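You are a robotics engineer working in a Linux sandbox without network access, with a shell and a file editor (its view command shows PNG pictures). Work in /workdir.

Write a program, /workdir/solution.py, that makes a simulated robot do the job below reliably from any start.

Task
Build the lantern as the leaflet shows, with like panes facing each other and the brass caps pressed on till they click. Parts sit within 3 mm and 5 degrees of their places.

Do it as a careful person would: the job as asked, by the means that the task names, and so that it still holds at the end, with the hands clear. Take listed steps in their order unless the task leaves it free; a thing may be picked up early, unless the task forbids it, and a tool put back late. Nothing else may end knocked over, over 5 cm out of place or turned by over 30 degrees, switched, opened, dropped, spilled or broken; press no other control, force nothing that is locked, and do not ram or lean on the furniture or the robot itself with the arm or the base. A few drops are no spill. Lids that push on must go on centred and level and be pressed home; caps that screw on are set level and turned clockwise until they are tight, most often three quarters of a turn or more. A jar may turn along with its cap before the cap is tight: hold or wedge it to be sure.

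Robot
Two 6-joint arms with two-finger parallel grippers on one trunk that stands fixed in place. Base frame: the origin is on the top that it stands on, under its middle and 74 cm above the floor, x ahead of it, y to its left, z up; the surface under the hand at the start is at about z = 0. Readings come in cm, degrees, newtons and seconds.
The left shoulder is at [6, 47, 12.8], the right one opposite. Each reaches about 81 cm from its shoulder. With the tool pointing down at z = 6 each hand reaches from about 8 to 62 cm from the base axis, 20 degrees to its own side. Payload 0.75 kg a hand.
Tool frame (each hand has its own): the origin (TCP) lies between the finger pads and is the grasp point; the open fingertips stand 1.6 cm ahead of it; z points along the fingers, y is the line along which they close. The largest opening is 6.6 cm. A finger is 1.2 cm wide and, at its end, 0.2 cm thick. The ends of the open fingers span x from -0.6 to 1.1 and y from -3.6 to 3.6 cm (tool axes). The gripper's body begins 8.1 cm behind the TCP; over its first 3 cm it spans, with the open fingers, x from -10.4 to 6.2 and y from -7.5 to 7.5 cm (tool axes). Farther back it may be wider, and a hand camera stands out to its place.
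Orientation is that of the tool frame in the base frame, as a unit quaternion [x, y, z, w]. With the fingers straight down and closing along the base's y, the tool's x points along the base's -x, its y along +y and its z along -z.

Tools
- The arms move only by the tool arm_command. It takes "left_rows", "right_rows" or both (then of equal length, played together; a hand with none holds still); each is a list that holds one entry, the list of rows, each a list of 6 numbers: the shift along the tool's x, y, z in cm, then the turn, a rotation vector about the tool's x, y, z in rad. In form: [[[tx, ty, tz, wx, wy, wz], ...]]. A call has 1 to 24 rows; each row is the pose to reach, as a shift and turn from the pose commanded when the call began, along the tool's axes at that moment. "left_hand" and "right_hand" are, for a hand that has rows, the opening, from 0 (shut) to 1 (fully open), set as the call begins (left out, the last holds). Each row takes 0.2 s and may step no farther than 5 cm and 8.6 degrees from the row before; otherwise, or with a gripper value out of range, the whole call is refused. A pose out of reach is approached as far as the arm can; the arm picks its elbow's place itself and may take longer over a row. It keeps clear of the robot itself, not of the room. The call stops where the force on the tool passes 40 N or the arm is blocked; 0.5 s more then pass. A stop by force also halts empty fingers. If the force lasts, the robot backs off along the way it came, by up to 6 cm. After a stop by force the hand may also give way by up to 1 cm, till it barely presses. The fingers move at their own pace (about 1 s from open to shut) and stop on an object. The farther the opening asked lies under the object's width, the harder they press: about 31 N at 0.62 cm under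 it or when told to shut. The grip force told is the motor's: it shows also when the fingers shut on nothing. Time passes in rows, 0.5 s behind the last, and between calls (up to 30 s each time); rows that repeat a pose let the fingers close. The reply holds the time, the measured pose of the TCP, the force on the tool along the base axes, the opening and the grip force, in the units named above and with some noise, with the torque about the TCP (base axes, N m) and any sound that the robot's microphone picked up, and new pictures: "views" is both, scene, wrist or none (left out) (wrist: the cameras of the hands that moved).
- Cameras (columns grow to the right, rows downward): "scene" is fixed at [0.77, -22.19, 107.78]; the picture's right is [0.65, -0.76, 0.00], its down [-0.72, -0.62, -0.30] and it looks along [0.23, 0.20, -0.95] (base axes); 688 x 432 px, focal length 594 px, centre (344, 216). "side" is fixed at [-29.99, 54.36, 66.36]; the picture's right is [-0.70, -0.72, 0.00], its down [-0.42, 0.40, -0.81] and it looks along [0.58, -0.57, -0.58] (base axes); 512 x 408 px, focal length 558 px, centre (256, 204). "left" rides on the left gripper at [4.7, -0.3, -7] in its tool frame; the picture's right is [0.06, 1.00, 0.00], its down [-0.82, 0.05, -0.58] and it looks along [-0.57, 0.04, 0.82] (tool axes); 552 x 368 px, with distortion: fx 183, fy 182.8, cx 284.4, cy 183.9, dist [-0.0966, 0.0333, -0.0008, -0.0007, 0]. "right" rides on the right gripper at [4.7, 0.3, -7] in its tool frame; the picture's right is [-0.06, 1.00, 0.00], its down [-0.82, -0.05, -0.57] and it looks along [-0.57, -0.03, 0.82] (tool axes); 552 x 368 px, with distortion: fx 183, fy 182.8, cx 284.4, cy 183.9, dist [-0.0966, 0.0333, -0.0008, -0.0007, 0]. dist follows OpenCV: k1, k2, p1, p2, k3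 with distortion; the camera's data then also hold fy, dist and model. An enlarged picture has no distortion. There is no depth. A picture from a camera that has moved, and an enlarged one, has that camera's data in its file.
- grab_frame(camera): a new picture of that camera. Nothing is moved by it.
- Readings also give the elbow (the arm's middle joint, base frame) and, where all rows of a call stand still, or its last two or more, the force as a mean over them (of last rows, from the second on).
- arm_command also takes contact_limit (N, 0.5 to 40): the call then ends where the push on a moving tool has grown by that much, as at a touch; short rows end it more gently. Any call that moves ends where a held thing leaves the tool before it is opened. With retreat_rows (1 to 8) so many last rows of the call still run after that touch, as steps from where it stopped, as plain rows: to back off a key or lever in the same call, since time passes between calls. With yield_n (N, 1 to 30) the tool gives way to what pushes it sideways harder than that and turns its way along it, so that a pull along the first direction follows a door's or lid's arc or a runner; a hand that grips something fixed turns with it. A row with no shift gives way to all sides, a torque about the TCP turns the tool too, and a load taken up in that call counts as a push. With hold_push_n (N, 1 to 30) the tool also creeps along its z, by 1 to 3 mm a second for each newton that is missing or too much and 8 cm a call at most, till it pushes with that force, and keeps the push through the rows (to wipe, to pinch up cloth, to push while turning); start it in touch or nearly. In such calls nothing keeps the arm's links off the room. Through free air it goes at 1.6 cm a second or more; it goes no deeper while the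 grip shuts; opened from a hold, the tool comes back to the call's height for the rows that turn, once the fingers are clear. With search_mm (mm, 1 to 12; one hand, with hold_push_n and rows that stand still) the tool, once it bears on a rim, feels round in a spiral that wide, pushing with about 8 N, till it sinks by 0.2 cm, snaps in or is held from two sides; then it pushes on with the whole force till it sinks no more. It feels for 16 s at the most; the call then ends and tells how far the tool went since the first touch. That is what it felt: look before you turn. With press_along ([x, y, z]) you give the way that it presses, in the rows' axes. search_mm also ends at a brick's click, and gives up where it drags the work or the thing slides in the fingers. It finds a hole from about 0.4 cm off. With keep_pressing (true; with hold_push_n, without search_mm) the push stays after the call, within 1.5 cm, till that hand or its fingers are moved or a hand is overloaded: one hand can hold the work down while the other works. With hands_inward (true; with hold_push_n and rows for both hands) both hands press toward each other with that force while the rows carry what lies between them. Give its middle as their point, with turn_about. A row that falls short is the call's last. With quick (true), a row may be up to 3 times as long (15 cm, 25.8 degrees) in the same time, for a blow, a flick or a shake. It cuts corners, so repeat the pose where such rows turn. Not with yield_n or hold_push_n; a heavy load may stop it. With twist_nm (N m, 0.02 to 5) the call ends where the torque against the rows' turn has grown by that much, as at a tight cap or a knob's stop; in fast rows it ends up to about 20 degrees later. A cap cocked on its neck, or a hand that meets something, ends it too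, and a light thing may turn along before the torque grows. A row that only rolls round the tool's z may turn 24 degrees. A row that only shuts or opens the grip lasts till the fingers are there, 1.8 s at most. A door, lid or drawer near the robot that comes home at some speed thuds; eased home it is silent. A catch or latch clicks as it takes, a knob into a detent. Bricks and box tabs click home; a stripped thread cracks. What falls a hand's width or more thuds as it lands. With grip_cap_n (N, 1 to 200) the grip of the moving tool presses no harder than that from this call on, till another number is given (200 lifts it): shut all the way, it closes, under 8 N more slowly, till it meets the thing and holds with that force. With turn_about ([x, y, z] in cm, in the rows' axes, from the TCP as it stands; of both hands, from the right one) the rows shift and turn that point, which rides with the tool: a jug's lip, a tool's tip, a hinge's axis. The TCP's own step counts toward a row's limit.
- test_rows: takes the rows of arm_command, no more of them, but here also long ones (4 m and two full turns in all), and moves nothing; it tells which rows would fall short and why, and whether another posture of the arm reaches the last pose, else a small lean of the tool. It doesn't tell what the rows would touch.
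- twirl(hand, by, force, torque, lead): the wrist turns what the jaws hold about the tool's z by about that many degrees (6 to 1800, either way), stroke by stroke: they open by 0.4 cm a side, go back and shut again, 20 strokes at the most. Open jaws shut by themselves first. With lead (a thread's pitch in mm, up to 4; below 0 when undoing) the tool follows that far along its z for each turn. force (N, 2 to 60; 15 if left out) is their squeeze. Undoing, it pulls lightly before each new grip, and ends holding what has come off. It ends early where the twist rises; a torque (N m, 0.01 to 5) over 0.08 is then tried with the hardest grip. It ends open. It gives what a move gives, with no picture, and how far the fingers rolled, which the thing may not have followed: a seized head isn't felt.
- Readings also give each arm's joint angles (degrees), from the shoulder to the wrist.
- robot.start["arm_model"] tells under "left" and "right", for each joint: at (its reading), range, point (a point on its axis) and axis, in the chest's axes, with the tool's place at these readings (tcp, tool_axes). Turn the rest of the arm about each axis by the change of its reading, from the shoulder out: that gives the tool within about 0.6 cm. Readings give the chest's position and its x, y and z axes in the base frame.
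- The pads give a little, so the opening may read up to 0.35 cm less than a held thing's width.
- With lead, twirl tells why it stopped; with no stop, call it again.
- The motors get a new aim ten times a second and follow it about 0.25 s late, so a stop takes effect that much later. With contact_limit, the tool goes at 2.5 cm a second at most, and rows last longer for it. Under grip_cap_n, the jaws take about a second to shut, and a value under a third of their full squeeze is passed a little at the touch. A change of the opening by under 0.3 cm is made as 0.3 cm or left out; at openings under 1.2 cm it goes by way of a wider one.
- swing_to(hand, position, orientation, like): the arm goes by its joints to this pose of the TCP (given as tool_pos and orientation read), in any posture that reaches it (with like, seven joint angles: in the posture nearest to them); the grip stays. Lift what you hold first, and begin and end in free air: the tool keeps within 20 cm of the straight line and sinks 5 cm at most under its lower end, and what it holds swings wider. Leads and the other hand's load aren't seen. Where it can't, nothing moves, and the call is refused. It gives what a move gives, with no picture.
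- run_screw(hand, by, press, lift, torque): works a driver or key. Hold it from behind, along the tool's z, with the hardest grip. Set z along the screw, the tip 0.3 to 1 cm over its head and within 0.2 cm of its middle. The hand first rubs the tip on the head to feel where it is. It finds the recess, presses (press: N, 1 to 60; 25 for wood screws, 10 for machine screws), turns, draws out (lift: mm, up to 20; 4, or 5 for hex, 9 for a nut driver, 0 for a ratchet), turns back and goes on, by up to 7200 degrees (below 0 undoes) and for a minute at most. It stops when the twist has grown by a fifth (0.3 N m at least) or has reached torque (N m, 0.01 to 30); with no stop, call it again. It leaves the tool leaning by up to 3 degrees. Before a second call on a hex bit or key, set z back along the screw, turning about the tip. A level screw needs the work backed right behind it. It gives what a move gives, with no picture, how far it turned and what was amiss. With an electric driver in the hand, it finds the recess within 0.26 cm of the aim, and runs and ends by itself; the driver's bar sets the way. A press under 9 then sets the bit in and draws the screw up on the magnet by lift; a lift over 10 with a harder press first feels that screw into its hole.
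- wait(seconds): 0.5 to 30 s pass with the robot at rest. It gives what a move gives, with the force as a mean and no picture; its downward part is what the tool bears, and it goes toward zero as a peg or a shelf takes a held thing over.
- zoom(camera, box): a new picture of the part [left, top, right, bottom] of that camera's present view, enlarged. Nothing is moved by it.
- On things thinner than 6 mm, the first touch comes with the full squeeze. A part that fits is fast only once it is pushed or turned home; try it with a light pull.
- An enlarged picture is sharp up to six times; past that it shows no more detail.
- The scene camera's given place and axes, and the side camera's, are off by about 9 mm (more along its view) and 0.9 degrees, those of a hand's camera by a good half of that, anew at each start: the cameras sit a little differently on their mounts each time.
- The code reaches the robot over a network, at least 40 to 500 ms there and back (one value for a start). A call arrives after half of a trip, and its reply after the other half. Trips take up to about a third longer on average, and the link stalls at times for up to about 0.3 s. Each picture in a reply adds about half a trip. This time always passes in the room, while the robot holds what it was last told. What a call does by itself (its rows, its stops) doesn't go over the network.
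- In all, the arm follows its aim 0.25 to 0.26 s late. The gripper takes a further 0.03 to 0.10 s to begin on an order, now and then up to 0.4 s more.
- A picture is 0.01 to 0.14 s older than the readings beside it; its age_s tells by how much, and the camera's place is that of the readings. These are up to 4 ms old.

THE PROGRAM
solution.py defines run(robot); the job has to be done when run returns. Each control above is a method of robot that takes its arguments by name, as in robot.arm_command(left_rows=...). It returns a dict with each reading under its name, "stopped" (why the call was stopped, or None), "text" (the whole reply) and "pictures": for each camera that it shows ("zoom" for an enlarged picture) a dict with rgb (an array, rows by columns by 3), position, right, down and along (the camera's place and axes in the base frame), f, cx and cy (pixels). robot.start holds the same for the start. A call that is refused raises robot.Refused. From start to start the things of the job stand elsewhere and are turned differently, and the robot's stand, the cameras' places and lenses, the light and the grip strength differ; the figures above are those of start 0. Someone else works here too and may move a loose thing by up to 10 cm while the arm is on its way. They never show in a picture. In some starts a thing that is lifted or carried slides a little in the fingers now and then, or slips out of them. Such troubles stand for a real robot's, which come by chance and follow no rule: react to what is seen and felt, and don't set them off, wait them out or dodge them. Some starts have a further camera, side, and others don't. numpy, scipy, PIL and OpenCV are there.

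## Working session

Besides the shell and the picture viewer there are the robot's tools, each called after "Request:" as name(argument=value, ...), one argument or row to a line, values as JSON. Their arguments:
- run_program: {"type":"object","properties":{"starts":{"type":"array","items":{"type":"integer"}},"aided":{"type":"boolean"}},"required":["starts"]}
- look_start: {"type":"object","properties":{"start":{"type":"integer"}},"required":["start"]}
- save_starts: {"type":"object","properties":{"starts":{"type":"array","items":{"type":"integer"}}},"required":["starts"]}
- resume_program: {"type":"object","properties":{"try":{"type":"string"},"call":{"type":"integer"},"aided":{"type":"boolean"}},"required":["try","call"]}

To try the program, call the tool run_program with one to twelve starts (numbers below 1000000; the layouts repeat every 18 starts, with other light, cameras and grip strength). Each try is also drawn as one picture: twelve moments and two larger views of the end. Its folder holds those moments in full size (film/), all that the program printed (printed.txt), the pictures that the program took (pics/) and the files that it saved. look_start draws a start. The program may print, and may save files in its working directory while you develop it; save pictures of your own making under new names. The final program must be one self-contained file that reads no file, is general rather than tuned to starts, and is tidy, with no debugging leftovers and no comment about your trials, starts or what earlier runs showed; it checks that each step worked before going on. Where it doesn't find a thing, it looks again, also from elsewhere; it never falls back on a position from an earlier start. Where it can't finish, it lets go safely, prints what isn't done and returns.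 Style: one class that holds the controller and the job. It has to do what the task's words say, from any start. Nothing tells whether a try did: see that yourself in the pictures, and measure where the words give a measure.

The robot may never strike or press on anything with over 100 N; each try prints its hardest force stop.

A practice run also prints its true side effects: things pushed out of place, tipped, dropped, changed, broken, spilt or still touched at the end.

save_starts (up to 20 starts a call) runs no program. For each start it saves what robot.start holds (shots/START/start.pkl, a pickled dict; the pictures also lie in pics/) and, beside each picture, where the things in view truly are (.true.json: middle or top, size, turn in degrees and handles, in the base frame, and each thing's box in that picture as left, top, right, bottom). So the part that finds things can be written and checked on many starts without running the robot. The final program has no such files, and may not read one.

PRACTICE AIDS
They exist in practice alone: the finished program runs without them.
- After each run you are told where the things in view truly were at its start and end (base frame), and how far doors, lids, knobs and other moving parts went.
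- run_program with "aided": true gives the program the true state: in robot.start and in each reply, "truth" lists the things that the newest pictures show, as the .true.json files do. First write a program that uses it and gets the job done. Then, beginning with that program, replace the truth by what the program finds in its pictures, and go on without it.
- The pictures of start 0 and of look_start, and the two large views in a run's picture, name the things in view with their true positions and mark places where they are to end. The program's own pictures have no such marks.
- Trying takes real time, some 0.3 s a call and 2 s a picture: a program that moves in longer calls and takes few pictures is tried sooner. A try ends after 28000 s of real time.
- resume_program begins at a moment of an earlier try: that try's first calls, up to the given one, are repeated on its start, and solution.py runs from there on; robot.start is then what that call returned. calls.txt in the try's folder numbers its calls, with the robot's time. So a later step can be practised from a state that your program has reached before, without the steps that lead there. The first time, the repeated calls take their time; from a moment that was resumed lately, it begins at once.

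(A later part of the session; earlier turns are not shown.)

Request:
run_program(
  starts=[343,344,345,346,347,348,349,350,351,352,359,365],
)

```text
start 343: the program ran to its end; ended at 1017 s after 536 calls; force stops 0; side effects: none; picture: runs/054_start343/film.png
truly, at the start (base frame, cm): battery candle middle [9.3, -13.3, 3.0], turned -14.0 degrees; grooved post middle [37.0, 33.0, 8.8], turned -90.0 degrees; grooved post middle [37.0, 26.5, 8.8], turned -90.0 degrees; grooved post middle [37.0, 20.0, 8.8], turned -90.0 degrees; grooved post middle [37.0, 13.5, 8.8], turned -90.0 degrees; orange resin pane middle [36.0, -19.5, 6.6], turned 0.0 degrees; teal resin pane middle [36.0, -25.7, 6.6], turned 0.0 degrees; orange resin pane middle [36.0, -31.9, 6.6], turned 0.0 degrees; teal resin pane middle [36.0, -38.1, 6.6], turned 0.0 degrees; lantern top frame middle [23.0, 25.0, 3.0], turned -90.0 degrees; lantern lid middle [23.7, -19.0, 3.5], turned 32.0 degrees; brass cap middle [37.4, -45.2, 1.0], turned -5.0 degrees; brass cap middle [14.3, -4.9, 2.4], turned -22.0 degrees; brass cap middle [28.4, 7.9, 2.4], turned 81.0 degrees; brass cap middle [15.6, -27.4, 2.4], turned 86.0 degrees; lantern base middle [28.5, -3.0, 2.9], turned -90.0 degrees
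truly, at the end (base frame, cm): battery candle middle [28.5, -3.0, 5.5], turned -2.0 degrees; grooved post middle [23.5, 2.0, 9.8], turned -90.0 degrees; grooved post middle [33.5, 2.0, 9.8], turned 180.0 degrees; grooved post middle [33.5, -8.0, 9.8], turned 90.0 degrees; grooved post middle [23.5, -8.0, 9.8], turned 0.0 degrees; orange resin pane middle [28.5, 2.0, 9.4], turned 0.0 degrees; teal resin pane middle [33.5, -3.0, 9.4], turned 90.0 degrees; orange resin pane middle [28.5, -8.0, 9.4], turned 0.0 degrees; teal resin pane middle [23.5, -3.1, 9.4], turned 90.0 degrees; lantern top frame middle [28.5, -3.0, 15.4], turned 90.0 degrees; lantern lid middle [28.5, -3.0, 17.4], turned 95.0 degrees; brass cap middle [33.5, -8.0, 17.1], turned -3.0 degrees; brass cap middle [23.5, 2.0, 17.1], turned 72.0 degrees; brass cap middle [33.5, 2.0, 17.1], turned -174.0 degrees; brass cap middle [23.5, -8.1, 17.1], turned 147.0 degrees; red t-shirt middle [56.8, 37.7, 3.1], its own corners (two of the hem, then the upper outer ends) [[64.5, 38.4, 0.1], [57.3, 37.4, 0.1], [51.7, 47.8, 0.1], [62.2, 30.2, 0.1]], the middle of its top edge [48.3, 40.1, 0.5], 20% lying open
The lantern is built.

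start 344: the program ran to its end; ended at 1066 s after 568 calls; force stops 0; side effects: none; picture: runs/054_start344/film.png
truly, at the start (base frame, cm): battery candle middle [25.6, -19.0, 4.5], turned 174.0 degrees; grooved post middle [42.0, 28.0, 8.8], turned -90.0 degrees; grooved post middle [42.0, 21.5, 8.8], turned -90.0 degrees; grooved post middle [42.0, 15.0, 8.8], turned -90.0 degrees; grooved post middle [42.0, 8.5, 8.8], turned -90.0 degrees; orange resin pane middle [41.0, -24.5, 6.6], turned 0.0 degrees; teal resin pane middle [41.0, -30.7, 6.6], turned 0.0 degrees; orange resin pane middle [41.0, -36.9, 6.6], turned 0.0 degrees; teal resin pane middle [41.0, -43.1, 6.6], turned 0.0 degrees; lantern top frame middle [28.0, 20.0, 3.0], turned -90.0 degrees; lantern lid middle [20.3, -38.4, 3.5], turned 41.0 degrees; brass cap middle [14.7, -1.4, 1.0], turned 13.0 degrees; brass cap middle [30.1, -34.3, 2.4], turned 71.0 degrees; brass cap middle [50.9, -35.5, 1.0], turned -23.0 degrees; brass cap middle [43.7, -18.6, 2.4], turned 43.0 degrees; lantern base middle [33.5, -8.0, 2.9], turned -90.0 degrees
truly, at the end (base frame, cm): battery candle middle [33.6, -7.9, 5.5], turned 173.0 degrees; grooved post middle [38.5, -13.0, 9.8], turned 89.0 degrees; grooved post middle [28.5, -2.9, 9.8], turned -90.0 degrees; grooved post middle [38.5, -2.9, 9.8], turned -180.0 degrees; grooved post middle [28.5, -13.0, 9.8], turned -1.0 degrees; orange resin pane middle [33.6, -2.9, 9.4], turned 0.0 degrees; teal resin pane middle [38.6, -7.9, 9.4], turned 90.0 degrees; orange resin pane middle [33.5, -13.0, 9.4], turned 0.0 degrees; teal resin pane middle [28.6, -7.9, 9.4], turned 90.0 degrees; lantern top frame middle [33.5, -7.9, 15.4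], turned 90.0 degrees; lantern lid middle [33.5, -7.9, 17.4], turned -86.0 degrees; brass cap middle [38.5, -13.0, 17.1], turned -63.0 degrees; brass cap middle [28.5, -13.0, 17.1], turned 114.0 degrees; brass cap middle [28.5, -2.9, 17.1], turned -6.0 degrees; brass cap middle [38.5, -2.9, 17.1], turned 59.0 degrees; red t-shirt middle [61.7, 32.7, 3.1], its own corners (two of the hem, then the upper outer ends) [[69.5, 33.4, 0.1], [62.3, 32.4, 0.1], [56.7, 42.8, 0.1], [67.1, 25.2, 0.1]], the middle of its top edge [53.3, 35.1, 0.5], 20% lying open
The lantern is built.

start 345: the program ran to its end; ended at 2359 s after 1341 calls; force stops 0; side effects: none; picture: runs/054_start345/film.png
truly, at the start (base frame, cm): battery candle middle [15.1, -25.4, 3.0], turned 6.0 degrees; grooved post middle [42.0, 28.0, 8.8], turned -90.0 degrees; grooved post middle [42.0, 21.5, 8.8], turned -90.0 degrees; grooved post middle [42.0, 15.0, 8.8], turned -90.0 degrees; grooved post middle [42.0, 8.5, 8.8], turned -90.0 degrees; orange resin pane middle [41.0, -24.5, 6.6], turned 0.0 degrees; teal resin pane middle [41.0, -30.7, 6.6], turned 0.0 degrees; orange resin pane middle [41.0, -36.9, 6.6], turned 0.0 degrees; teal resin pane middle [41.0, -43.1, 6.6], turned 0.0 degrees; lantern top frame middle [28.0, 20.0, 3.0], turned -90.0 degrees; lantern lid middle [23.5, -35.4, 3.5], turned -80.0 degrees; brass cap middle [47.3, -17.1, 2.4], turned 148.0 degrees; brass cap middle [42.9, -53.4, 0.9], turned -2.0 degrees; brass cap middle [21.8, -8.3, 2.4], turned 104.0 degrees; brass cap middle [50.2, -33.7, 1.0], turned -104.0 degrees; lantern base middle [33.5, -8.0, 2.9], turned -90.0 degrees
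truly, at the end (base frame, cm): battery candle middle [32.9, -8.1, 5.5], turned 43.0 degrees; grooved post middle [38.4, -12.6, 9.8], turned 96.0 degrees; grooved post middle [26.0, 4.1, 3.6], turned 101.0 degrees; grooved post middle [36.9, 4.9, 3.8], turned -176.0 degrees; grooved post middle [28.4, -13.6, 9.8], turned 6.0 degrees; orange resin pane middle [31.2, 6.4, 3.1], turned 11.0 degrees; teal resin pane middle [37.9, -7.5, 9.4], turned 96.0 degrees; orange resin pane middle [33.5, -13.1, 9.4], turned 5.0 degrees; teal resin pane middle [28.5, -8.3, 9.4], turned 87.0 degrees; lantern top frame middle [28.0, 20.0, 3.0], turned -90.0 degrees; lantern lid middle [23.5, -35.4, 3.5], turned -80.0 degrees; brass cap middle [49.6, -16.5, 0.9], turned 88.0 degrees; brass cap middle [43.3, -53.5, 0.9], turned -1.0 degrees; brass cap middle [21.8, -8.3, 2.4], turned 104.0 degrees; brass cap middle [50.2, -33.7, 1.0], turned -104.0 degrees; red t-shirt middle [61.7, 32.7, 3.1], its own corners (two of the hem, then the upper outer ends) [[69.5, 33.4, 0.1], [62.3, 32.4, 0.1], [56.7, 42.8, 0.1], [67.1, 25.2, 0.1]], the middle of its top edge [53.3, 35.1, 0.5], 20% lying open
The pane is not in its place yet.
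The pane is not in its place yet.
The pane is not in its place yet.
The pane is not in its place yet.
The pane is not in its place yet.
The pane is not in its place yet.
The pane is not in its place yet.
The pane is not in its place yet.
The pane is not in its place yet.
The pane is not in its place yet.
The pane is not in its place yet.
A post has come out of its socket.
Not done: slide in the panes, lay the top frame on, press the caps on, put the lid on.

start 346: the program ran to its end; ended at 1167 s after 572 calls; force stops 0; side effects: none; picture: runs/054_start346/film.png
truly, at the start (base frame, cm): battery candle middle [28.6, 13.2, 4.4], turned 110.0 degrees; grooved post middle [37.0, 33.0, 8.8], turned -90.0 degrees; grooved post middle [37.0, 26.5, 8.8], turned -90.0 degrees; grooved post middle [37.0, 20.0, 8.8], turned -90.0 degrees; grooved post middle [37.0, 13.5, 8.8], turned -90.0 degrees; orange resin pane middle [36.0, -19.5, 6.6], turned 0.0 degrees; teal resin pane middle [36.0, -25.7, 6.6], turned 0.0 degrees; orange resin pane middle [36.0, -31.9, 6.6], turned 0.0 degrees; teal resin pane middle [36.0, -38.1, 6.6], turned 0.0 degrees; lantern top frame middle [23.0, 25.0, 3.0], turned -90.0 degrees; lantern lid middle [19.4, -29.5, 3.5], turned -6.0 degrees; brass cap middle [39.8, -3.5, 2.4], turned -162.0 degrees; brass cap middle [12.6, -27.1, 1.0], turned -61.0 degrees; brass cap middle [26.7, -40.1, 2.4], turned 89.0 degrees; brass cap middle [44.5, -41.8, 1.0], turned 26.0 degrees; lantern base middle [28.5, -3.0, 2.9], turned -90.0 degrees
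truly, at the end (base frame, cm): battery candle middle [28.5, -3.0, 5.5], turned -86.0 degrees; grooved post middle [23.5, 2.0, 9.8], turned -90.0 degrees; grooved post middle [33.5, 2.0, 9.8], turned -180.0 degrees; grooved post middle [33.5, -8.0, 9.8], turned 90.0 degrees; grooved post middle [23.5, -8.0, 9.8], turned 1.0 degrees; orange resin pane middle [28.5, 2.1, 9.4], turned 0.0 degrees; teal resin pane middle [33.5, -3.0, 9.4], turned 90.0 degrees; orange resin pane middle [28.6, -8.0, 9.4], turned -1.0 degrees; teal resin pane middle [23.5, -3.0, 9.4], turned 90.0 degrees; lantern top frame middle [28.5, -3.0, 15.4], turned 90.0 degrees; lantern lid middle [28.6, -3.0, 17.4], turned -154.0 degrees; brass cap middle [33.5, 2.0, 17.1], turned 78.0 degrees; brass cap middle [23.5, 2.0, 17.1], turned 132.0 degrees; brass cap middle [23.5, -8.0, 17.1], turned 108.0 degrees; brass cap middle [33.5, -8.0, 17.1], turned 157.0 degrees; red t-shirt middle [56.7, 37.7, 3.1], its own corners (two of the hem, then the upper outer ends) [[64.5, 38.4, 0.1], [57.3, 37.4, 0.1], [51.6, 47.8, 0.1], [62.1, 30.2, 0.1]], the middle of its top edge [48.3, 40.1, 0.5], 20% lying open
The cap is no longer where it was seen.
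The lantern is built.

start 347: the program ran to its end; ended at 1175 s after 602 calls; force stops 0; side effects: none; picture: runs/054_start347/film.png
truly, at the start (base frame, cm): battery candle middle [8.0, -6.5, 2.0], turned -95.0 degrees; grooved post middle [37.0, 33.0, 8.8], turned -90.0 degrees; grooved post middle [37.0, 26.5, 8.8], turned -90.0 degrees; grooved post middle [37.0, 20.0, 8.8], turned -90.0 degrees; grooved post middle [37.0, 13.5, 8.8], turned -90.0 degrees; orange resin pane middle [36.0, -19.5, 6.6], turned 0.0 degrees; teal resin pane middle [36.0, -25.7, 6.6], turned 0.0 degrees; orange resin pane middle [36.0, -31.9, 6.6], turned 0.0 degrees; teal resin pane middle [36.0, -38.1, 6.6], turned 0.0 degrees; lantern top frame middle [23.0, 25.0, 3.0], turned -90.0 degrees; lantern lid middle [12.0, -26.9, 2.9], turned -174.0 degrees; brass cap middle [29.5, 11.5, 2.4], turned -91.0 degrees; brass cap middle [23.2, -26.8, 2.4], turned 150.0 degrees; brass cap middle [39.0, 4.0, 2.4], turned -52.0 degrees; brass cap middle [18.2, -5.8, 2.5], turned -21.0 degrees; lantern base middle [28.5, -3.0, 2.9], turned -90.0 degrees
truly, at the end (base frame, cm): battery candle middle [28.5, -3.0, 5.5], turned 25.0 degrees; grooved post middle [23.5, 2.0, 9.8], turned -90.0 degrees; grooved post middle [33.5, -8.0, 9.8], turned 90.0 degrees; grooved post middle [33.5, 2.0, 9.8], turned -180.0 degrees; grooved post middle [23.5, -8.0, 9.8], turned 0.0 degrees; orange resin pane middle [28.6, 2.0, 9.4], turned 0.0 degrees; teal resin pane middle [33.5, -3.0, 9.4], turned 90.0 degrees; orange resin pane middle [28.5, -7.9, 9.4], turned 0.0 degrees; teal resin pane middle [23.6, -2.9, 9.4], turned 90.0 degrees; lantern top frame middle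 [28.5, -3.0, 15.4], turned 90.0 degrees; lantern lid middle [28.5, -3.0, 17.4], turned -175.0 degrees; brass cap middle [23.5, 2.0, 17.1], turned 121.0 degrees; brass cap middle [33.5, -8.0, 17.1], turned -148.0 degrees; brass cap middle [33.5, 2.0, 17.1], turned -4.0 degrees; brass cap middle [23.5, -8.0, 17.1], turned 120.0 degrees; red t-shirt middle [56.7, 37.7, 3.1], its own corners (two of the hem, then the upper outer ends) [[64.5, 38.4, 0.1], [57.3, 37.4, 0.1], [51.6, 47.8, 0.1], [62.1, 30.2, 0.1]], the middle of its top edge [48.3, 40.1, 0.5], 20% lying open
The lantern is built.

start 348: the program ran to its end; ended at 1135 s after 566 calls; force stops 0; side effects: none; picture: runs/054_start348/film.png
truly, at the start (base frame, cm): battery candle middle [28.3, 6.3, 4.4], turned 30.0 degrees; grooved post middle [42.0, 28.0, 8.8], turned -90.0 degrees; grooved post middle [42.0, 21.5, 8.8], turned -90.0 degrees; grooved post middle [42.0, 15.0, 8.8], turned -90.0 degrees; grooved post middle [42.0, 8.5, 8.8], turned -90.0 degrees; orange resin pane middle [41.0, -24.5, 6.6], turned 0.0 degrees; teal resin pane middle [41.0, -30.7, 6.6], turned 0.0 degrees; orange resin pane middle [41.0, -36.9, 6.6], turned 0.0 degrees; teal resin pane middle [41.0, -43.1, 6.6], turned 0.0 degrees; lantern top frame middle [28.0, 20.0, 3.0], turned -90.0 degrees; lantern lid middle [28.9, -39.8, 3.5], turned -56.0 degrees; brass cap middle [47.6, -39.4, 2.4], turned -97.0 degrees; brass cap middle [17.4, -5.2, 1.0], turned -121.0 degrees; brass cap middle [44.4, -5.0, 2.4], turned 99.0 degrees; brass cap middle [23.0, -13.3, 2.4], turned 17.0 degrees; lantern base middle [33.5, -8.0, 2.9], turned -90.0 degrees
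truly, at the end (base frame, cm): battery candle middle [33.5, -8.0, 5.5], turned 149.0 degrees; grooved post middle [38.5, -13.1, 9.8], turned 91.0 degrees; grooved post middle [28.5, -3.0, 9.8], turned -90.0 degrees; grooved post middle [38.6, -3.0, 9.8], turned 180.0 degrees; grooved post middle [28.5, -13.0, 9.8], turned 0.0 degrees; orange resin pane middle [33.5, -3.0, 9.4], turned 0.0 degrees; teal resin pane middle [38.5, -8.0, 9.4], turned 89.0 degrees; orange resin pane middle [33.6, -13.0, 9.4], turned -1.0 degrees; teal resin pane middle [28.5, -7.9, 9.4], turned 90.0 degrees; lantern top frame middle [33.5, -8.0, 15.4], turned 90.0 degrees; lantern lid middle [33.6, -8.0, 17.4], turned 131.0 degrees; brass cap middle [28.5, -13.0, 17.1], turned 56.0 degrees; brass cap middle [28.5, -3.0, 17.1], turned 166.0 degrees; brass cap middle [38.5, -13.1, 17.1], turned 175.0 degrees; brass cap middle [38.6, -3.0, 17.1], turned 111.0 degrees; red t-shirt middle [62.4, 36.1, 2.5], its own corners (two of the hem, then the upper outer ends) [[69.7, 33.6, 0.1], [62.6, 34.6, 0.2], [56.5, 43.9, 0.1], [67.4, 25.3, 0.1]], the middle of its top edge [52.6, 36.0, 0.4], 24% lying open
The lantern is built.

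start 349: the program ran to its end; ended at 996 s after 539 calls; force stops 0; side effects: none; picture: runs/054_start349/film.png
truly, at the start (base frame, cm): battery candle middle [9.8, -0.8, 3.0], turned 45.0 degrees; grooved post middle [37.0, 28.0, 8.8], turned -90.0 degrees; grooved post middle [37.0, 21.5, 8.8], turned -90.0 degrees; grooved post middle [37.0, 15.0, 8.8], turned -90.0 degrees; grooved post middle [37.0, 8.5, 8.8], turned -90.0 degrees; orange resin pane middle [36.0, -24.5, 6.6], turned 0.0 degrees; teal resin pane middle [36.0, -30.7, 6.6], turned 0.0 degrees; orange resin pane middle [36.0, -36.9, 6.6], turned 0.0 degrees; teal resin pane middle [36.0, -43.1, 6.6], turned 0.0 degrees; lantern top frame middle [23.0, 20.0, 3.0], turned -90.0 degrees; lantern lid middle [38.9, -49.7, 3.0], turned 168.0 degrees; brass cap middle [39.1, -20.9, 2.4], turned 59.0 degrees; brass cap middle [17.6, -33.6, 2.4], turned 125.0 degrees; brass cap middle [9.7, -30.3, 1.0], turned 112.0 degrees; brass cap middle [11.2, -35.4, 1.0], turned 148.0 degrees; lantern base middle [28.5, -8.0, 2.9], turned -90.0 degrees
truly, at the end (base frame, cm): battery candle middle [28.6, -7.9, 5.5], turned 166.0 degrees; grooved post middle [23.5, -13.0, 9.8], turned -1.0 degrees; grooved post middle [23.5, -3.0, 9.8], turned -90.0 degrees; grooved post middle [33.5, -3.0, 9.8], turned 179.0 degrees; grooved post middle [33.5, -13.0, 9.8], turned 90.0 degrees; orange resin pane middle [28.5, -2.9, 9.4], turned 0.0 degrees; teal resin pane middle [33.4, -8.0, 9.4], turned 90.0 degrees; orange resin pane middle [28.5, -13.0, 9.4], turned -1.0 degrees; teal resin pane middle [23.6, -7.9, 9.4], turned 90.0 degrees; lantern top frame middle [28.5, -8.0, 15.4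], turned 90.0 degrees; lantern lid middle [28.6, -7.9, 17.4], turned 74.0 degrees; brass cap middle [33.5, -13.0, 17.1], turned -4.0 degrees; brass cap middle [23.5, -13.0, 17.1], turned -146.0 degrees; brass cap middle [33.5, -3.0, 17.1], turned -21.0 degrees; brass cap middle [23.5, -3.0, 17.1], turned 49.0 degrees; teal pen blank middle [60.5, 54.0, 1.0], turned 90.0 degrees
The lantern is built.

start 350: the program ran to its end; ended at 1087 s after 547 calls; force stops 0; side effects: none; picture: runs/054_start350/film.png
truly, at the start (base frame, cm): battery candle middle [14.2, -16.1, 4.4], turned -111.0 degrees; grooved post middle [37.0, 28.0, 8.8], turned -90.0 degrees; grooved post middle [37.0, 21.5, 8.8], turned -90.0 degrees; grooved post middle [37.0, 15.0, 8.8], turned -90.0 degrees; grooved post middle [37.0, 8.5, 8.8], turned -90.0 degrees; orange resin pane middle [36.0, -24.5, 6.6], turned 0.0 degrees; teal resin pane middle [36.0, -30.7, 6.6], turned 0.0 degrees; orange resin pane middle [36.0, -36.9, 6.6], turned 0.0 degrees; teal resin pane middle [36.0, -43.1, 6.6], turned 0.0 degrees; lantern top frame middle [23.0, 20.0, 3.0], turned -90.0 degrees; lantern lid middle [11.8, -33.3, 2.9], turned -169.0 degrees; brass cap middle [45.6, -36.3, 1.0], turned 120.0 degrees; brass cap middle [29.0, -32.7, 2.4], turned -44.0 degrees; brass cap middle [29.4, 10.7, 2.4], turned -47.0 degrees; brass cap middle [17.9, -9.8, 2.4], turned -1.0 degrees; lantern base middle [28.5, -8.0, 2.9], turned -90.0 degrees
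truly, at the end (base frame, cm): battery candle middle [28.5, -7.9, 5.5], turned -110.0 degrees; grooved post middle [23.5, -13.0, 9.8], turned 0.0 degrees; grooved post middle [23.5, -3.0, 9.8], turned -90.0 degrees; grooved post middle [33.5, -3.0, 9.8], turned 180.0 degrees; grooved post middle [33.6, -13.0, 9.8], turned 90.0 degrees; orange resin pane middle [28.6, -3.0, 9.4], turned 0.0 degrees; teal resin pane middle [33.5, -7.9, 9.4], turned 90.0 degrees; orange resin pane middle [28.6, -12.9, 9.4], turned 0.0 degrees; teal resin pane middle [23.5, -7.9, 9.4], turned 90.0 degrees; lantern top frame middle [28.5, -8.0, 15.4], turned 90.0 degrees; lantern lid middle [28.6, -8.0, 17.4], turned -130.0 degrees; brass cap middle [23.5, -13.0, 17.1], turned -179.0 degrees; brass cap middle [33.6, -13.0, 17.1], turned -58.0 degrees; brass cap middle [23.5, -3.0, 17.1], turned 2.0 degrees; brass cap middle [33.5, -3.0, 17.1], turned -11.0 degrees; red t-shirt middle [56.7, 32.7, 3.1], its own corners (two of the hem, then the upper outer ends) [[64.5, 33.4, 0.1], [57.3, 32.4, 0.1], [51.7, 42.8, 0.1], [62.1, 25.2, 0.1]], the middle of its top edge [48.3, 35.1, 0.5], 20% lying open
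The cap has slipped out of the fingers.
The cap is not in its place yet.
The lantern is built.

start 351: the program ran to its end; ended at 1051 s after 594 calls; force stops 0; side effects: none; picture: runs/054_start351/film.png
truly, at the start (base frame, cm): battery candle middle [10.1, 3.4, 3.0], turned -49.0 degrees; grooved post middle [37.0, 33.0, 8.8], turned -90.0 degrees; grooved post middle [37.0, 26.5, 8.8], turned -90.0 degrees; grooved post middle [37.0, 20.0, 8.8], turned -90.0 degrees; grooved post middle [37.0, 13.5, 8.8], turned -90.0 degrees; orange resin pane middle [36.0, -19.5, 6.6], turned 0.0 degrees; teal resin pane middle [36.0, -25.7, 6.6], turned 0.0 degrees; orange resin pane middle [36.0, -31.9, 6.6], turned 0.0 degrees; teal resin pane middle [36.0, -38.1, 6.6], turned 0.0 degrees; lantern top frame middle [23.0, 25.0, 3.0], turned -90.0 degrees; lantern lid middle [24.5, -37.9, 3.5], turned -144.0 degrees; brass cap middle [22.0, -22.6, 2.4], turned 14.0 degrees; brass cap middle [12.2, -17.5, 1.0], turned -13.0 degrees; brass cap middle [18.0, -0.9, 2.4], turned 6.0 degrees; brass cap middle [36.2, -44.8, 1.0], turned 125.0 degrees; lantern base middle [28.5, -3.0, 2.9], turned -90.0 degrees
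truly, at the end (base frame, cm): battery candle middle [28.4, -2.9, 5.5], turned -32.0 degrees; grooved post middle [23.5, 2.1, 9.8], turned -91.0 degrees; grooved post middle [33.5, 2.0, 9.8], turned -180.0 degrees; grooved post middle [33.5, -8.0, 9.8], turned 90.0 degrees; grooved post middle [23.5, -8.0, 9.8], turned 0.0 degrees; orange resin pane middle [28.6, 2.0, 9.4], turned 0.0 degrees; teal resin pane middle [33.5, -2.9, 9.4], turned -90.0 degrees; orange resin pane middle [28.5, -8.0, 9.4], turned 0.0 degrees; teal resin pane middle [23.5, -3.0, 9.4], turned 90.0 degrees; lantern top frame middle [28.6, -2.9, 15.4], turned 90.0 degrees; lantern lid middle [28.6, -3.0, 17.4], turned 70.0 degrees; brass cap middle [23.5, -8.0, 17.1], turned 73.0 degrees; brass cap middle [33.5, 2.0, 17.1], turned 27.0 degrees; brass cap middle [23.5, 2.1, 17.1], turned -115.0 degrees; brass cap middle [33.5, -8.0, 17.1], turned -25.0 degrees; red t-shirt middle [56.7, 37.7, 3.1], its own corners (two of the hem, then the upper outer ends) [[64.5, 38.4, 0.1], [57.3, 37.4, 0.1], [51.6, 47.8, 0.1], [62.1, 30.2, 0.1]], the middle of its top edge [48.3, 40.1, 0.5], 20% lying open
The lantern is built.

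start 352: the program ran to its end; ended at 1059 s after 601 calls; force stops 0; side effects: none; picture: runs/054_start352/film.png
truly, at the start (base frame, cm): battery candle middle [27.9, 13.6, 4.4], turned 134.0 degrees; grooved post middle [37.0, 33.0, 8.8], turned -90.0 degrees; grooved post middle [37.0, 26.5, 8.8], turned -90.0 degrees; grooved post middle [37.0, 20.0, 8.8], turned -90.0 degrees; grooved post middle [37.0, 13.5, 8.8], turned -90.0 degrees; orange resin pane middle [36.0, -19.5, 6.6], turned 0.0 degrees; teal resin pane middle [36.0, -25.7, 6.6], turned 0.0 degrees; orange resin pane middle [36.0, -31.9, 6.6], turned 0.0 degrees; teal resin pane middle [36.0, -38.1, 6.6], turned 0.0 degrees; lantern top frame middle [23.0, 25.0, 3.0], turned -90.0 degrees; lantern lid middle [11.1, -31.5, 2.8], turned 86.0 degrees; brass cap middle [39.1, 5.6, 2.4], turned 177.0 degrees; brass cap middle [9.1, -18.8, 0.9], turned -79.0 degrees; brass cap middle [21.0, -42.2, 2.4], turned 147.0 degrees; brass cap middle [46.3, -26.7, 1.0], turned -75.0 degrees; lantern base middle [28.5, -3.0, 2.9], turned -90.0 degrees
truly, at the end (base frame, cm): battery candle middle [28.5, -3.0, 5.5], turned -137.0 degrees; grooved post middle [33.5, -8.0, 9.8], turned 91.0 degrees; grooved post middle [23.5, 2.0, 9.8], turned -90.0 degrees; grooved post middle [33.5, 2.1, 9.8], turned -180.0 degrees; grooved post middle [23.5, -8.0, 9.8], turned 0.0 degrees; orange resin pane middle [28.6, 2.1, 9.4], turned 0.0 degrees; teal resin pane middle [33.5, -3.0, 9.4], turned 90.0 degrees; orange resin pane middle [28.5, -8.0, 9.4], turned 0.0 degrees; teal resin pane middle [23.5, -3.0, 9.4], turned 90.0 degrees; lantern top frame middle [28.5, -3.0, 15.4],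 turned 90.0 degrees; lantern lid middle [28.5, -3.0, 17.4], turned 163.0 degrees; brass cap middle [23.5, 2.0, 17.1], turned -125.0 degrees; brass cap middle [33.5, 2.1, 17.1], turned 124.0 degrees; brass cap middle [33.5, -8.0, 17.1], turned -42.0 degrees; brass cap middle [23.5, -8.0, 17.1], turned -154.0 degrees; red t-shirt middle [56.7, 37.7, 3.1], its own corners (two of the hem, then the upper outer ends) [[64.5, 38.4, 0.1], [57.3, 37.4, 0.1], [51.6, 47.8, 0.1], [62.1, 30.2, 0.1]], the middle of its top edge [48.3, 40.1, 0.5], 20% lying open
The frame has slipped out of the fingers.
The frame is not in its place yet.
The frame is not in its place yet.
The lantern is built.

start 359: the program ran to its end; ended at 1458 s after 741 calls; force stops 0; side effects: none; picture: runs/054_start359/film.png
truly, at the start (base frame, cm): battery candle middle [53.0, 17.0, 2.0], turned 93.0 degrees; grooved post middle [42.0, 28.0, 8.8], turned -90.0 degrees; grooved post middle [42.0, 21.5, 8.8], turned -90.0 degrees; grooved post middle [42.0, 15.0, 8.8], turned -90.0 degrees; grooved post middle [42.0, 8.5, 8.8], turned -90.0 degrees; orange resin pane middle [41.0, -24.5, 6.6], turned 0.0 degrees; teal resin pane middle [41.0, -30.7, 6.6], turned 0.0 degrees; orange resin pane middle [41.0, -36.9, 6.6], turned 0.0 degrees; teal resin pane middle [41.0, -43.1, 6.6], turned 0.0 degrees; lantern top frame middle [28.0, 20.0, 3.0], turned -90.0 degrees; lantern lid middle [23.5, -44.0, 3.5], turned 167.0 degrees; brass cap middle [47.4, -4.8, 2.4], turned 162.0 degrees; brass cap middle [28.9, 2.2, 2.5], turned 88.0 degrees; brass cap middle [18.0, -28.0, 0.9], turned -89.0 degrees; brass cap middle [44.7, -11.9, 2.4], turned 14.0 degrees; lantern base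 middle [33.5, -8.0, 2.9], turned -90.0 degrees
truly, at the end (base frame, cm): battery candle middle [33.5, -8.0, 5.5], turned 157.0 degrees; grooved post middle [38.5, -13.0, 9.8], turned 90.0 degrees; grooved post middle [28.5, -3.0, 9.8], turned -90.0 degrees; grooved post middle [38.5, -2.9, 9.8], turned 180.0 degrees; grooved post middle [28.6, -12.9, 9.8], turned -1.0 degrees; orange resin pane middle [33.5, -2.9, 9.4], turned 0.0 degrees; teal resin pane middle [38.5, -7.9, 9.4], turned 90.0 degrees; orange resin pane middle [33.5, -13.0, 9.4], turned 0.0 degrees; teal resin pane middle [28.6, -7.9, 9.4], turned 90.0 degrees; lantern top frame middle [33.5, -8.0, 15.4], turned -180.0 degrees; lantern lid middle [33.5, -7.9, 17.4], turned 20.0 degrees; brass cap middle [38.5, -13.0, 17.1], turned 33.0 degrees; brass cap middle [28.5, -3.0, 17.1], turned 120.0 degrees; brass cap middle [28.6, -12.9, 17.1], turned -164.0 degrees; brass cap middle [38.5, -2.9, 17.1], turned -23.0 degrees; red t-shirt middle [61.7, 32.7, 3.1], its own corners (two of the hem, then the upper outer ends) [[69.5, 33.4, 0.1], [62.3, 32.4, 0.1], [56.7, 42.8, 0.1], [67.1, 25.2, 0.1]], the middle of its top edge [53.3, 35.1, 0.5], 20% lying open
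The lantern is built.

start 365: the program ran to its end; ended at 1125 s after 617 calls; force stops 0; side effects: none; picture: runs/054_start365/film.png
truly, at the start (base frame, cm): battery candle middle [8.0, -6.5, 2.0], turned -95.0 degrees; grooved post middle [37.0, 33.0, 8.8], turned -90.0 degrees; grooved post middle [37.0, 26.5, 8.8], turned -90.0 degrees; grooved post middle [37.0, 20.0, 8.8], turned -90.0 degrees; grooved post middle [37.0, 13.5, 8.8], turned -90.0 degrees; orange resin pane middle [36.0, -19.5, 6.6], turned 0.0 degrees; teal resin pane middle [36.0, -25.7, 6.6], turned 0.0 degrees; orange resin pane middle [36.0, -31.9, 6.6], turned 0.0 degrees; teal resin pane middle [36.0, -38.1, 6.6], turned 0.0 degrees; lantern top frame middle [23.0, 25.0, 3.0], turned -90.0 degrees; lantern lid middle [12.0, -26.9, 2.9], turned -174.0 degrees; brass cap middle [29.5, 11.5, 2.4], turned -91.0 degrees; brass cap middle [23.2, -26.8, 2.4], turned 150.0 degrees; brass cap middle [39.0, 4.0, 2.4], turned -52.0 degrees; brass cap middle [18.2, -5.8, 2.5], turned -21.0 degrees; lantern base middle [28.5, -3.0, 2.9], turned -90.0 degrees
truly, at the end (base frame, cm): battery candle middle [28.5, -3.0, 5.5], turned -139.0 degrees; grooved post middle [23.5, 2.0, 9.8], turned -90.0 degrees; grooved post middle [33.5, -8.0, 9.8], turned 90.0 degrees; grooved post middle [33.5, 2.0, 9.8], turned -180.0 degrees; grooved post middle [23.5, -8.0, 9.8], turned 0.0 degrees; orange resin pane middle [28.5, 2.0, 9.4], turned 0.0 degrees; teal resin pane middle [33.5, -2.9, 9.4], turned 90.0 degrees; orange resin pane middle [28.5, -8.0, 9.4], turned 0.0 degrees; teal resin pane middle [23.5, -2.9, 9.4], turned 90.0 degrees; lantern top frame middle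 [28.5, -3.0, 15.4], turned 90.0 degrees; lantern lid middle [28.5, -3.1, 17.4], turned 124.0 degrees; brass cap middle [33.5, 2.0, 17.1], turned -101.0 degrees; brass cap middle [33.5, -8.0, 17.1], turned -132.0 degrees; brass cap middle [23.5, 2.0, 17.1], turned -131.0 degrees; brass cap middle [23.5, -8.0, 17.1], turned 61.0 degrees; red t-shirt middle [56.7, 37.7, 3.1], its own corners (two of the hem, then the upper outer ends) [[64.5, 38.4, 0.1], [57.3, 37.4, 0.1], [51.6, 47.8, 0.1], [62.1, 30.2, 0.1]], the middle of its top edge [48.3, 40.1, 0.5], 20% lying open
The lantern is built.
```

```bash
cd /workdir/runs/054_start345; ls; cat printed.txt | tail -20; wc -l calls.txt; head -5 calls.txt; ls pics | wc -l; ls film; cat ../../t57.py
```

```text
calls.txt
film
film.png
pics
printed.txt
solution.py
The pane is not in its place yet.
The pane is not in its place yet.
The pane is not in its place yet.
The pane is not in its place yet.
The pane is not in its place yet.
The pane is not in its place yet.
The pane is not in its place yet.
The pane is not in its place yet.
The pane is not in its place yet.
The pane is not in its place yet.
The pane is not in its place yet.
A post has come out of its socket.
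Not done: slide in the panes, lay the top frame on, press the caps on, put the lid on.
1340 calls.txt
1 3.0 s swing_to
2 4.0 s swing_to
3 9.5 s arm_command
4 12.3 s arm_command
5 17.8 s arm_command
1018
00_0s.png
01_75s.png
02_131s.png
03_227s.png
04_357s.png
05_559s.png
06_857s.png
07_1063s.png
08_1320s.png
09_1623s.png
10_1997s.png
11_2359s.png
import sys,glob,cv2,numpy as np,os
run,a,b=sys.argv[1],float(sys.argv[2]),float(sys.argv[3])
Z=[l.split() for l in open(run+'/calls.txt') if l[0].isdigit() and 'zoom' in l]
fs=sorted(glob.glob(run+'/pics/*zoom.png')); print(len(Z),len(fs))
L=[(z,f) for z,f in zip(Z,fs) if a<=float(z[1])<=b]
W,H,C=260,200,6
out=np.zeros((H*((len(L)+C-1)//C),W*C,3),np.uint8)
for k,(z,f) in enumerate(L):
    im=cv2.imread(f); s=min(W/im.shape[1],H/im.shape[0]); im=cv2.resize(im,None,fx=s,fy=s,interpolation=cv2.INTER_AREA)[:H,:W]
    cv2.putText(im,'%s %s %s'%(z[0],z[1],os.path.basename(f)[:3]),(2,11),0,0.45,(0,255,255),1)
    out[k//C*H:k//C*H+im.shape[0],k%C*W:k%C*W+im.shape[1]]=im
cv2.imwrite('/tmp/sheet.png',out); print(len(L),out.shape)
```

View /workdir/runs/054_start345/film.png

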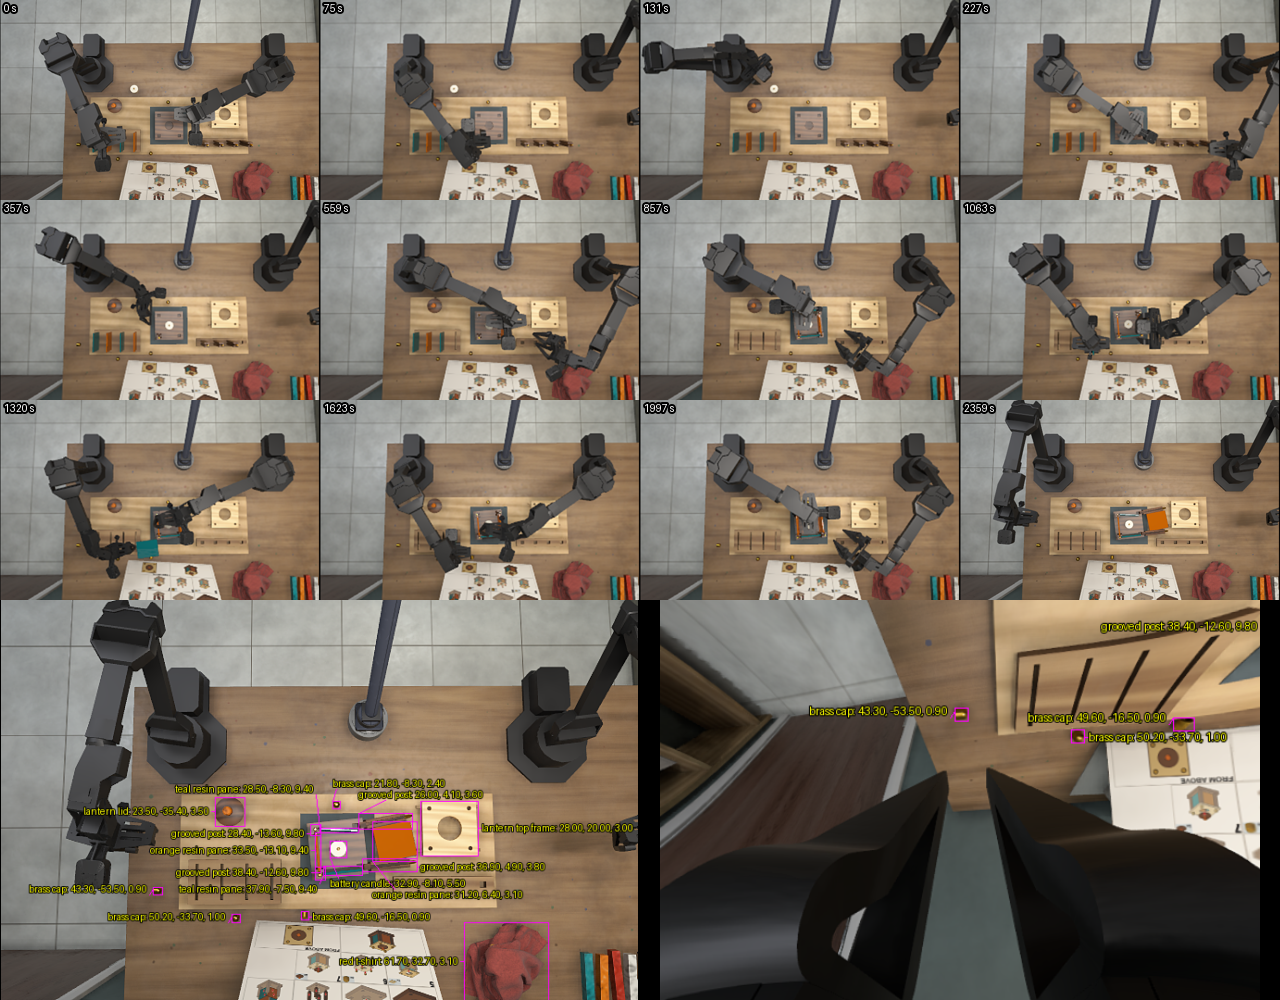

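```bash
cd /workdir; python t57.py runs/054_start345 760 1130; cp /tmp/sheet.png /tmp/s345a.png; grep -v "arm_command$\|zoom$\|swing_to$\|grab_frame$\|test_rows$" runs/054_start345/calls.txt | head -20; grep -n "def fit" -A48 solution.py | head -120
```

```text
505 505
89 (3000, 1560, 3)
1895:    def fit(self, part, site):
1896-        """Takes a part to its site, by way of another place if no single grasp will do."""
1897-        for _ in range(10):
1898-            if part.lost and not self.search(part, part.haunts):
1899-                return False
1900-            if self.is_at(part, site) and not site.snaps:
1901-                break
1902-            plan = self.plan_to(part, site)
1903-            if (plan is None or plan.cost > 4) and self.rearrange(part, site, plan.cost - 1.5 if plan else np.inf):
1904-                continue
1905-            if plan and self.carry(part, plan, site):
1906-                break
1907-            print(f"The {part.kind} is not in its place yet.")
1908-            if not plan and not (part.kind == "pane" and self.drag(part)):
1909-                part.lost, part.haunts, part.room = True, [part.T], SCANT_ROOM
1910-        else:
1911-            return False
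1912-        part.placed, part.lost = True, False
1913-        return True
1914-
1915-    # ------------------------------------------------------------ the sites in the lantern
1916-
1917-    def base_doubt(self):
1918-        return [(self.base, spread((0.08, 0.08, 0.01), (0.03, 0.03, 0.5)))]
1919-
1920-    def post_doubts(self, corners):
1921-        return [(self.posts[corner], spread((0.04, 0.04, 0.02), (0.3, 0.3, 1.5))) for corner in corners]
1922-
1923-    def frame_doubt(self):
1924-        return [(self.frame, spread((0.06, 0.06, 0.03), (0.2, 0.2, 0.5)))]
1925-
1926-    def socket_site(self, post, corner):
1927-        """A post's place, with its grooves facing its neighbours."""
1928-        T = at(*POST_PITCH * np.array(corner), BASE_HEIGHT, 90 + 90 * CORNERS.index(corner))
1929-        return self.site(post, lambda: self.base.T @ T, self.base_doubt(), over=0.8)
1930-
1931-    def groove_site(self, pane, corners):
1932-        posts = [self.posts[corner] for corner in corners]
1933-
1934-        def where():
1935-            ends = [apply(a.T, (0, 0, POST_HEIGHT)) + 0.8 * max(a.T[:3, 0], -a.T[:3, 1], key=(b.T - a.T)[:3, 3].dot)
1936-                    for a, b in (posts, posts[::-1])]
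1937-            x, y, _ = ends[1] - ends[0]
1938-            return at(*np.mean(ends, 0)[:2], self.base.T[2, 3] + BASE_HEIGHT, np.degrees(np.arctan2(y, x)))
1939-
1940-        return self.site(pane, where, self.base_doubt() + self.post_doubts(corners), over=PIN_HEIGHT - 0.5)
1941-
1942-    def pin_site(self, cap, corner):
1943-        return self.site(cap, lambda: at(*apply(self.posts[corner].T, (0, 0, POST_HEIGHT + FRAME_HEIGHT))),
```

View /tmp/s345a.png

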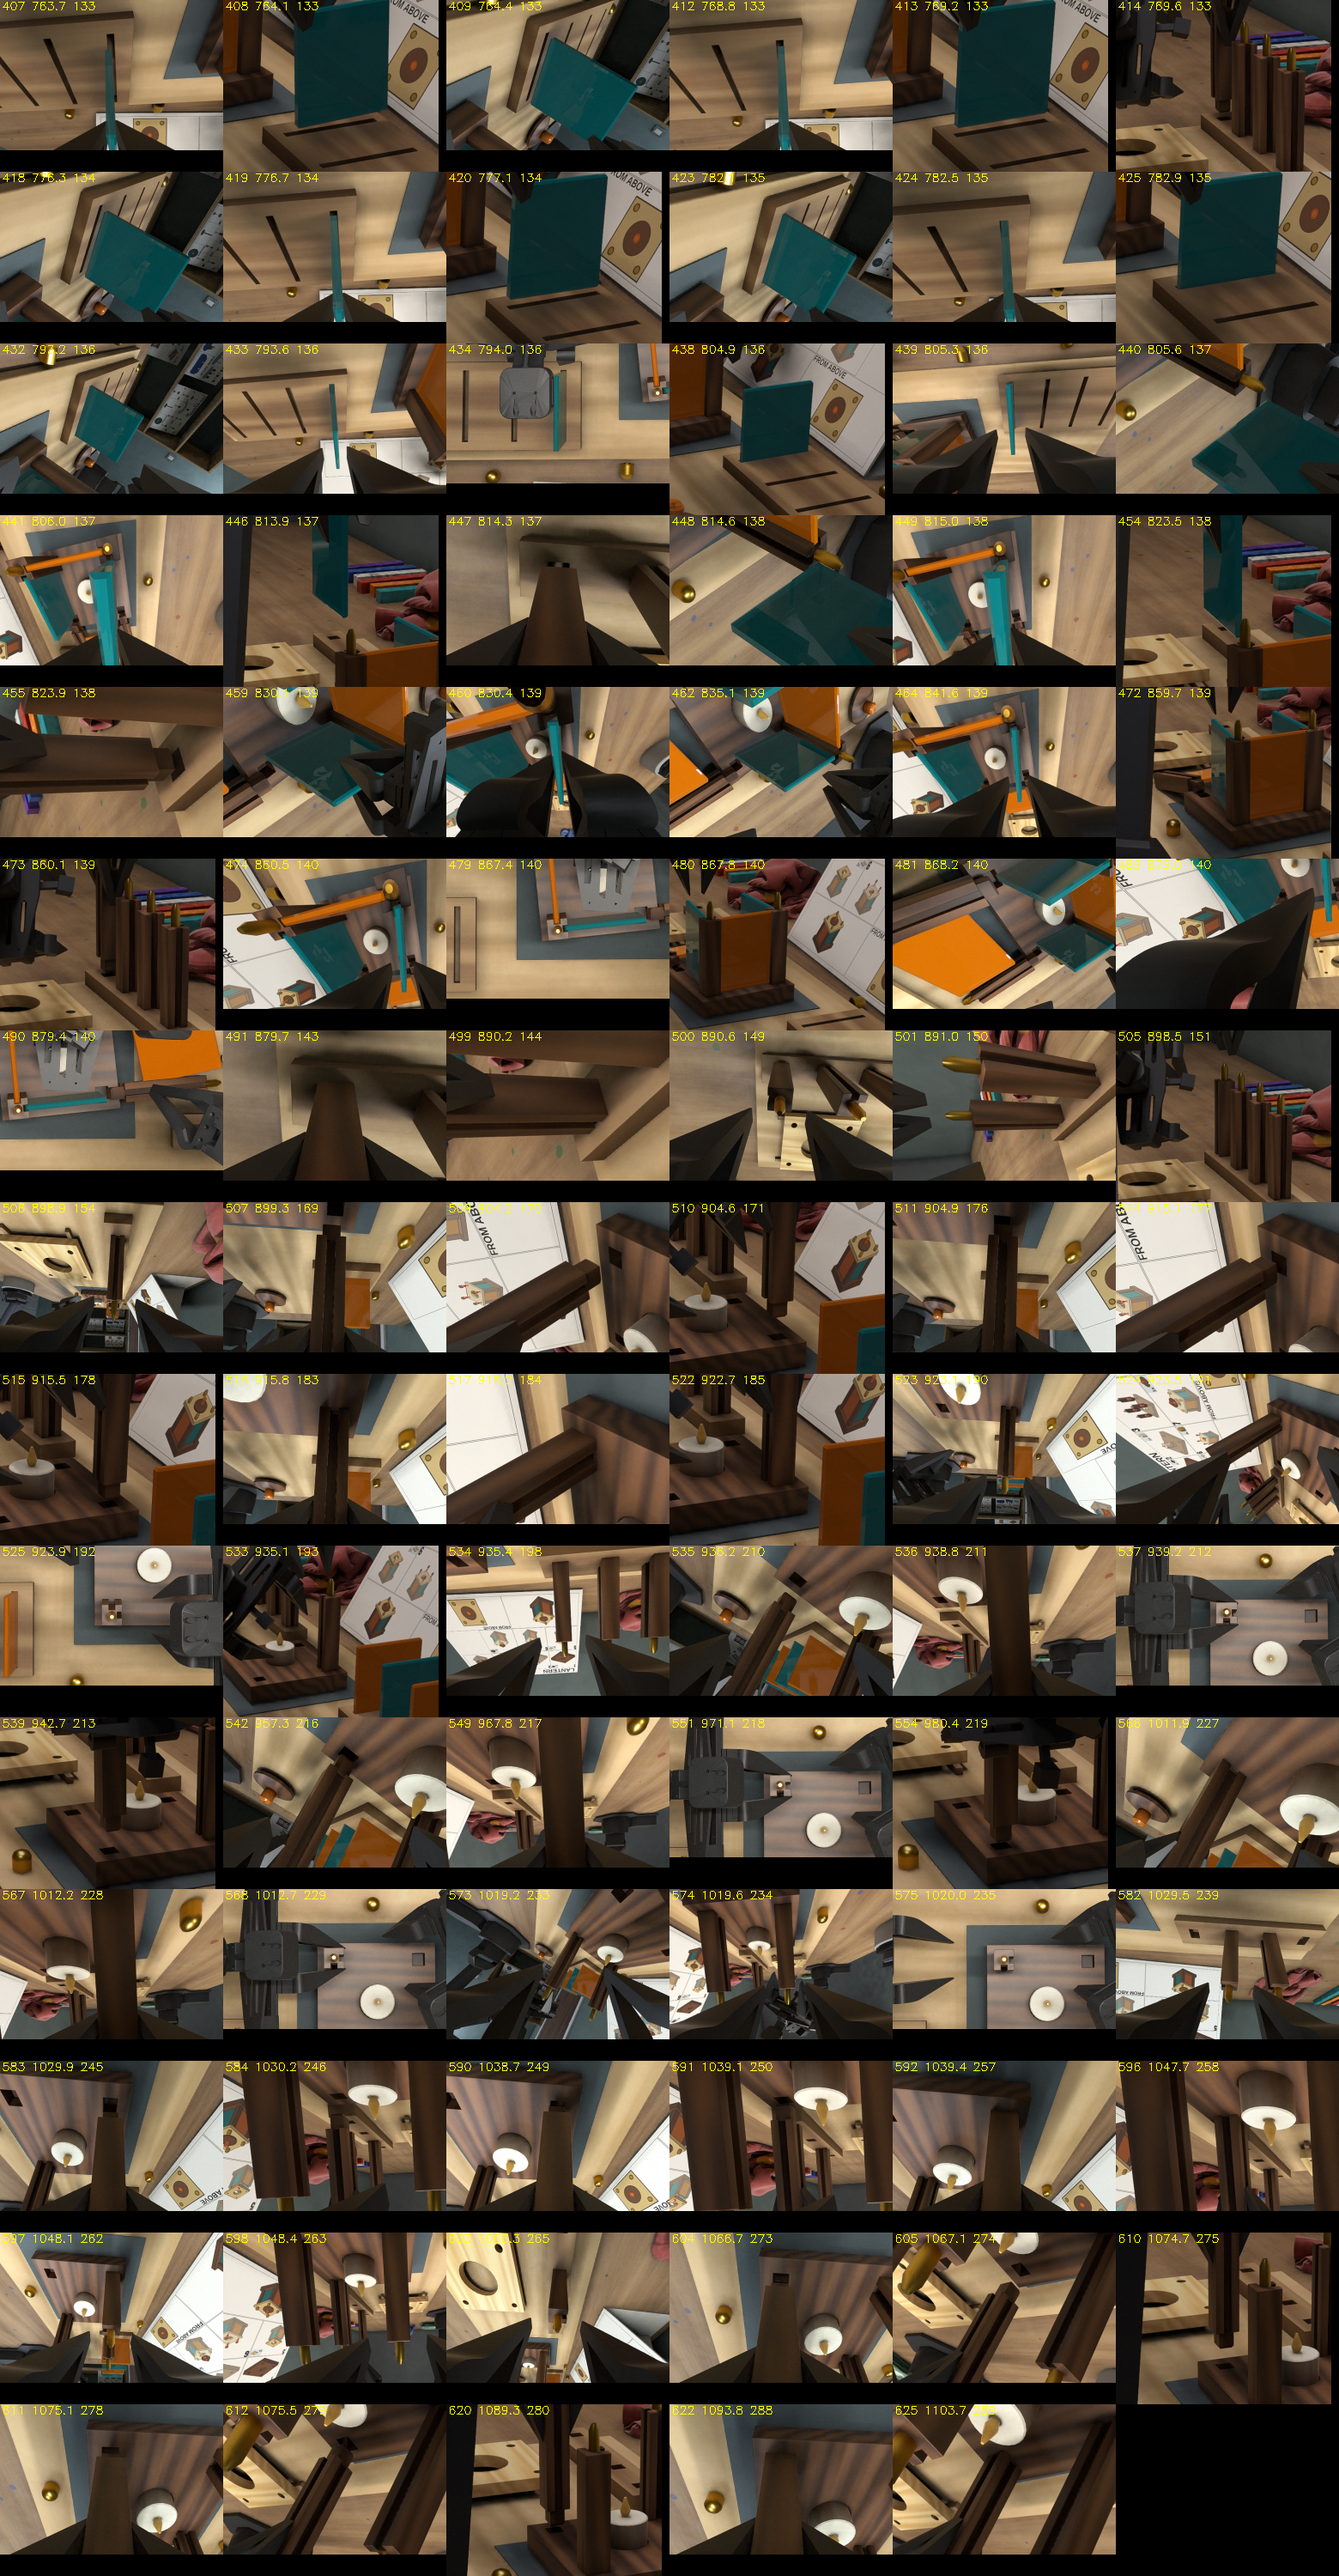

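```bash
cd /workdir; sed -i "s|fs=sorted(glob.glob(run+'/pics/\*zoom.png'))|fs=sorted(glob.glob(run+'/pics/*zoom.png'),key=lambda f:int(os.path.basename(f).split('_')[0]))|; s|os.path.basename(f)\[:3\]|os.path.basename(f).split('_')[0]|" t57.py; python t57.py runs/054_start345 790 1000; cp /tmp/sheet.png /tmp/s345a.png
```

```text
505 505
53 (1800, 1560, 3)
```

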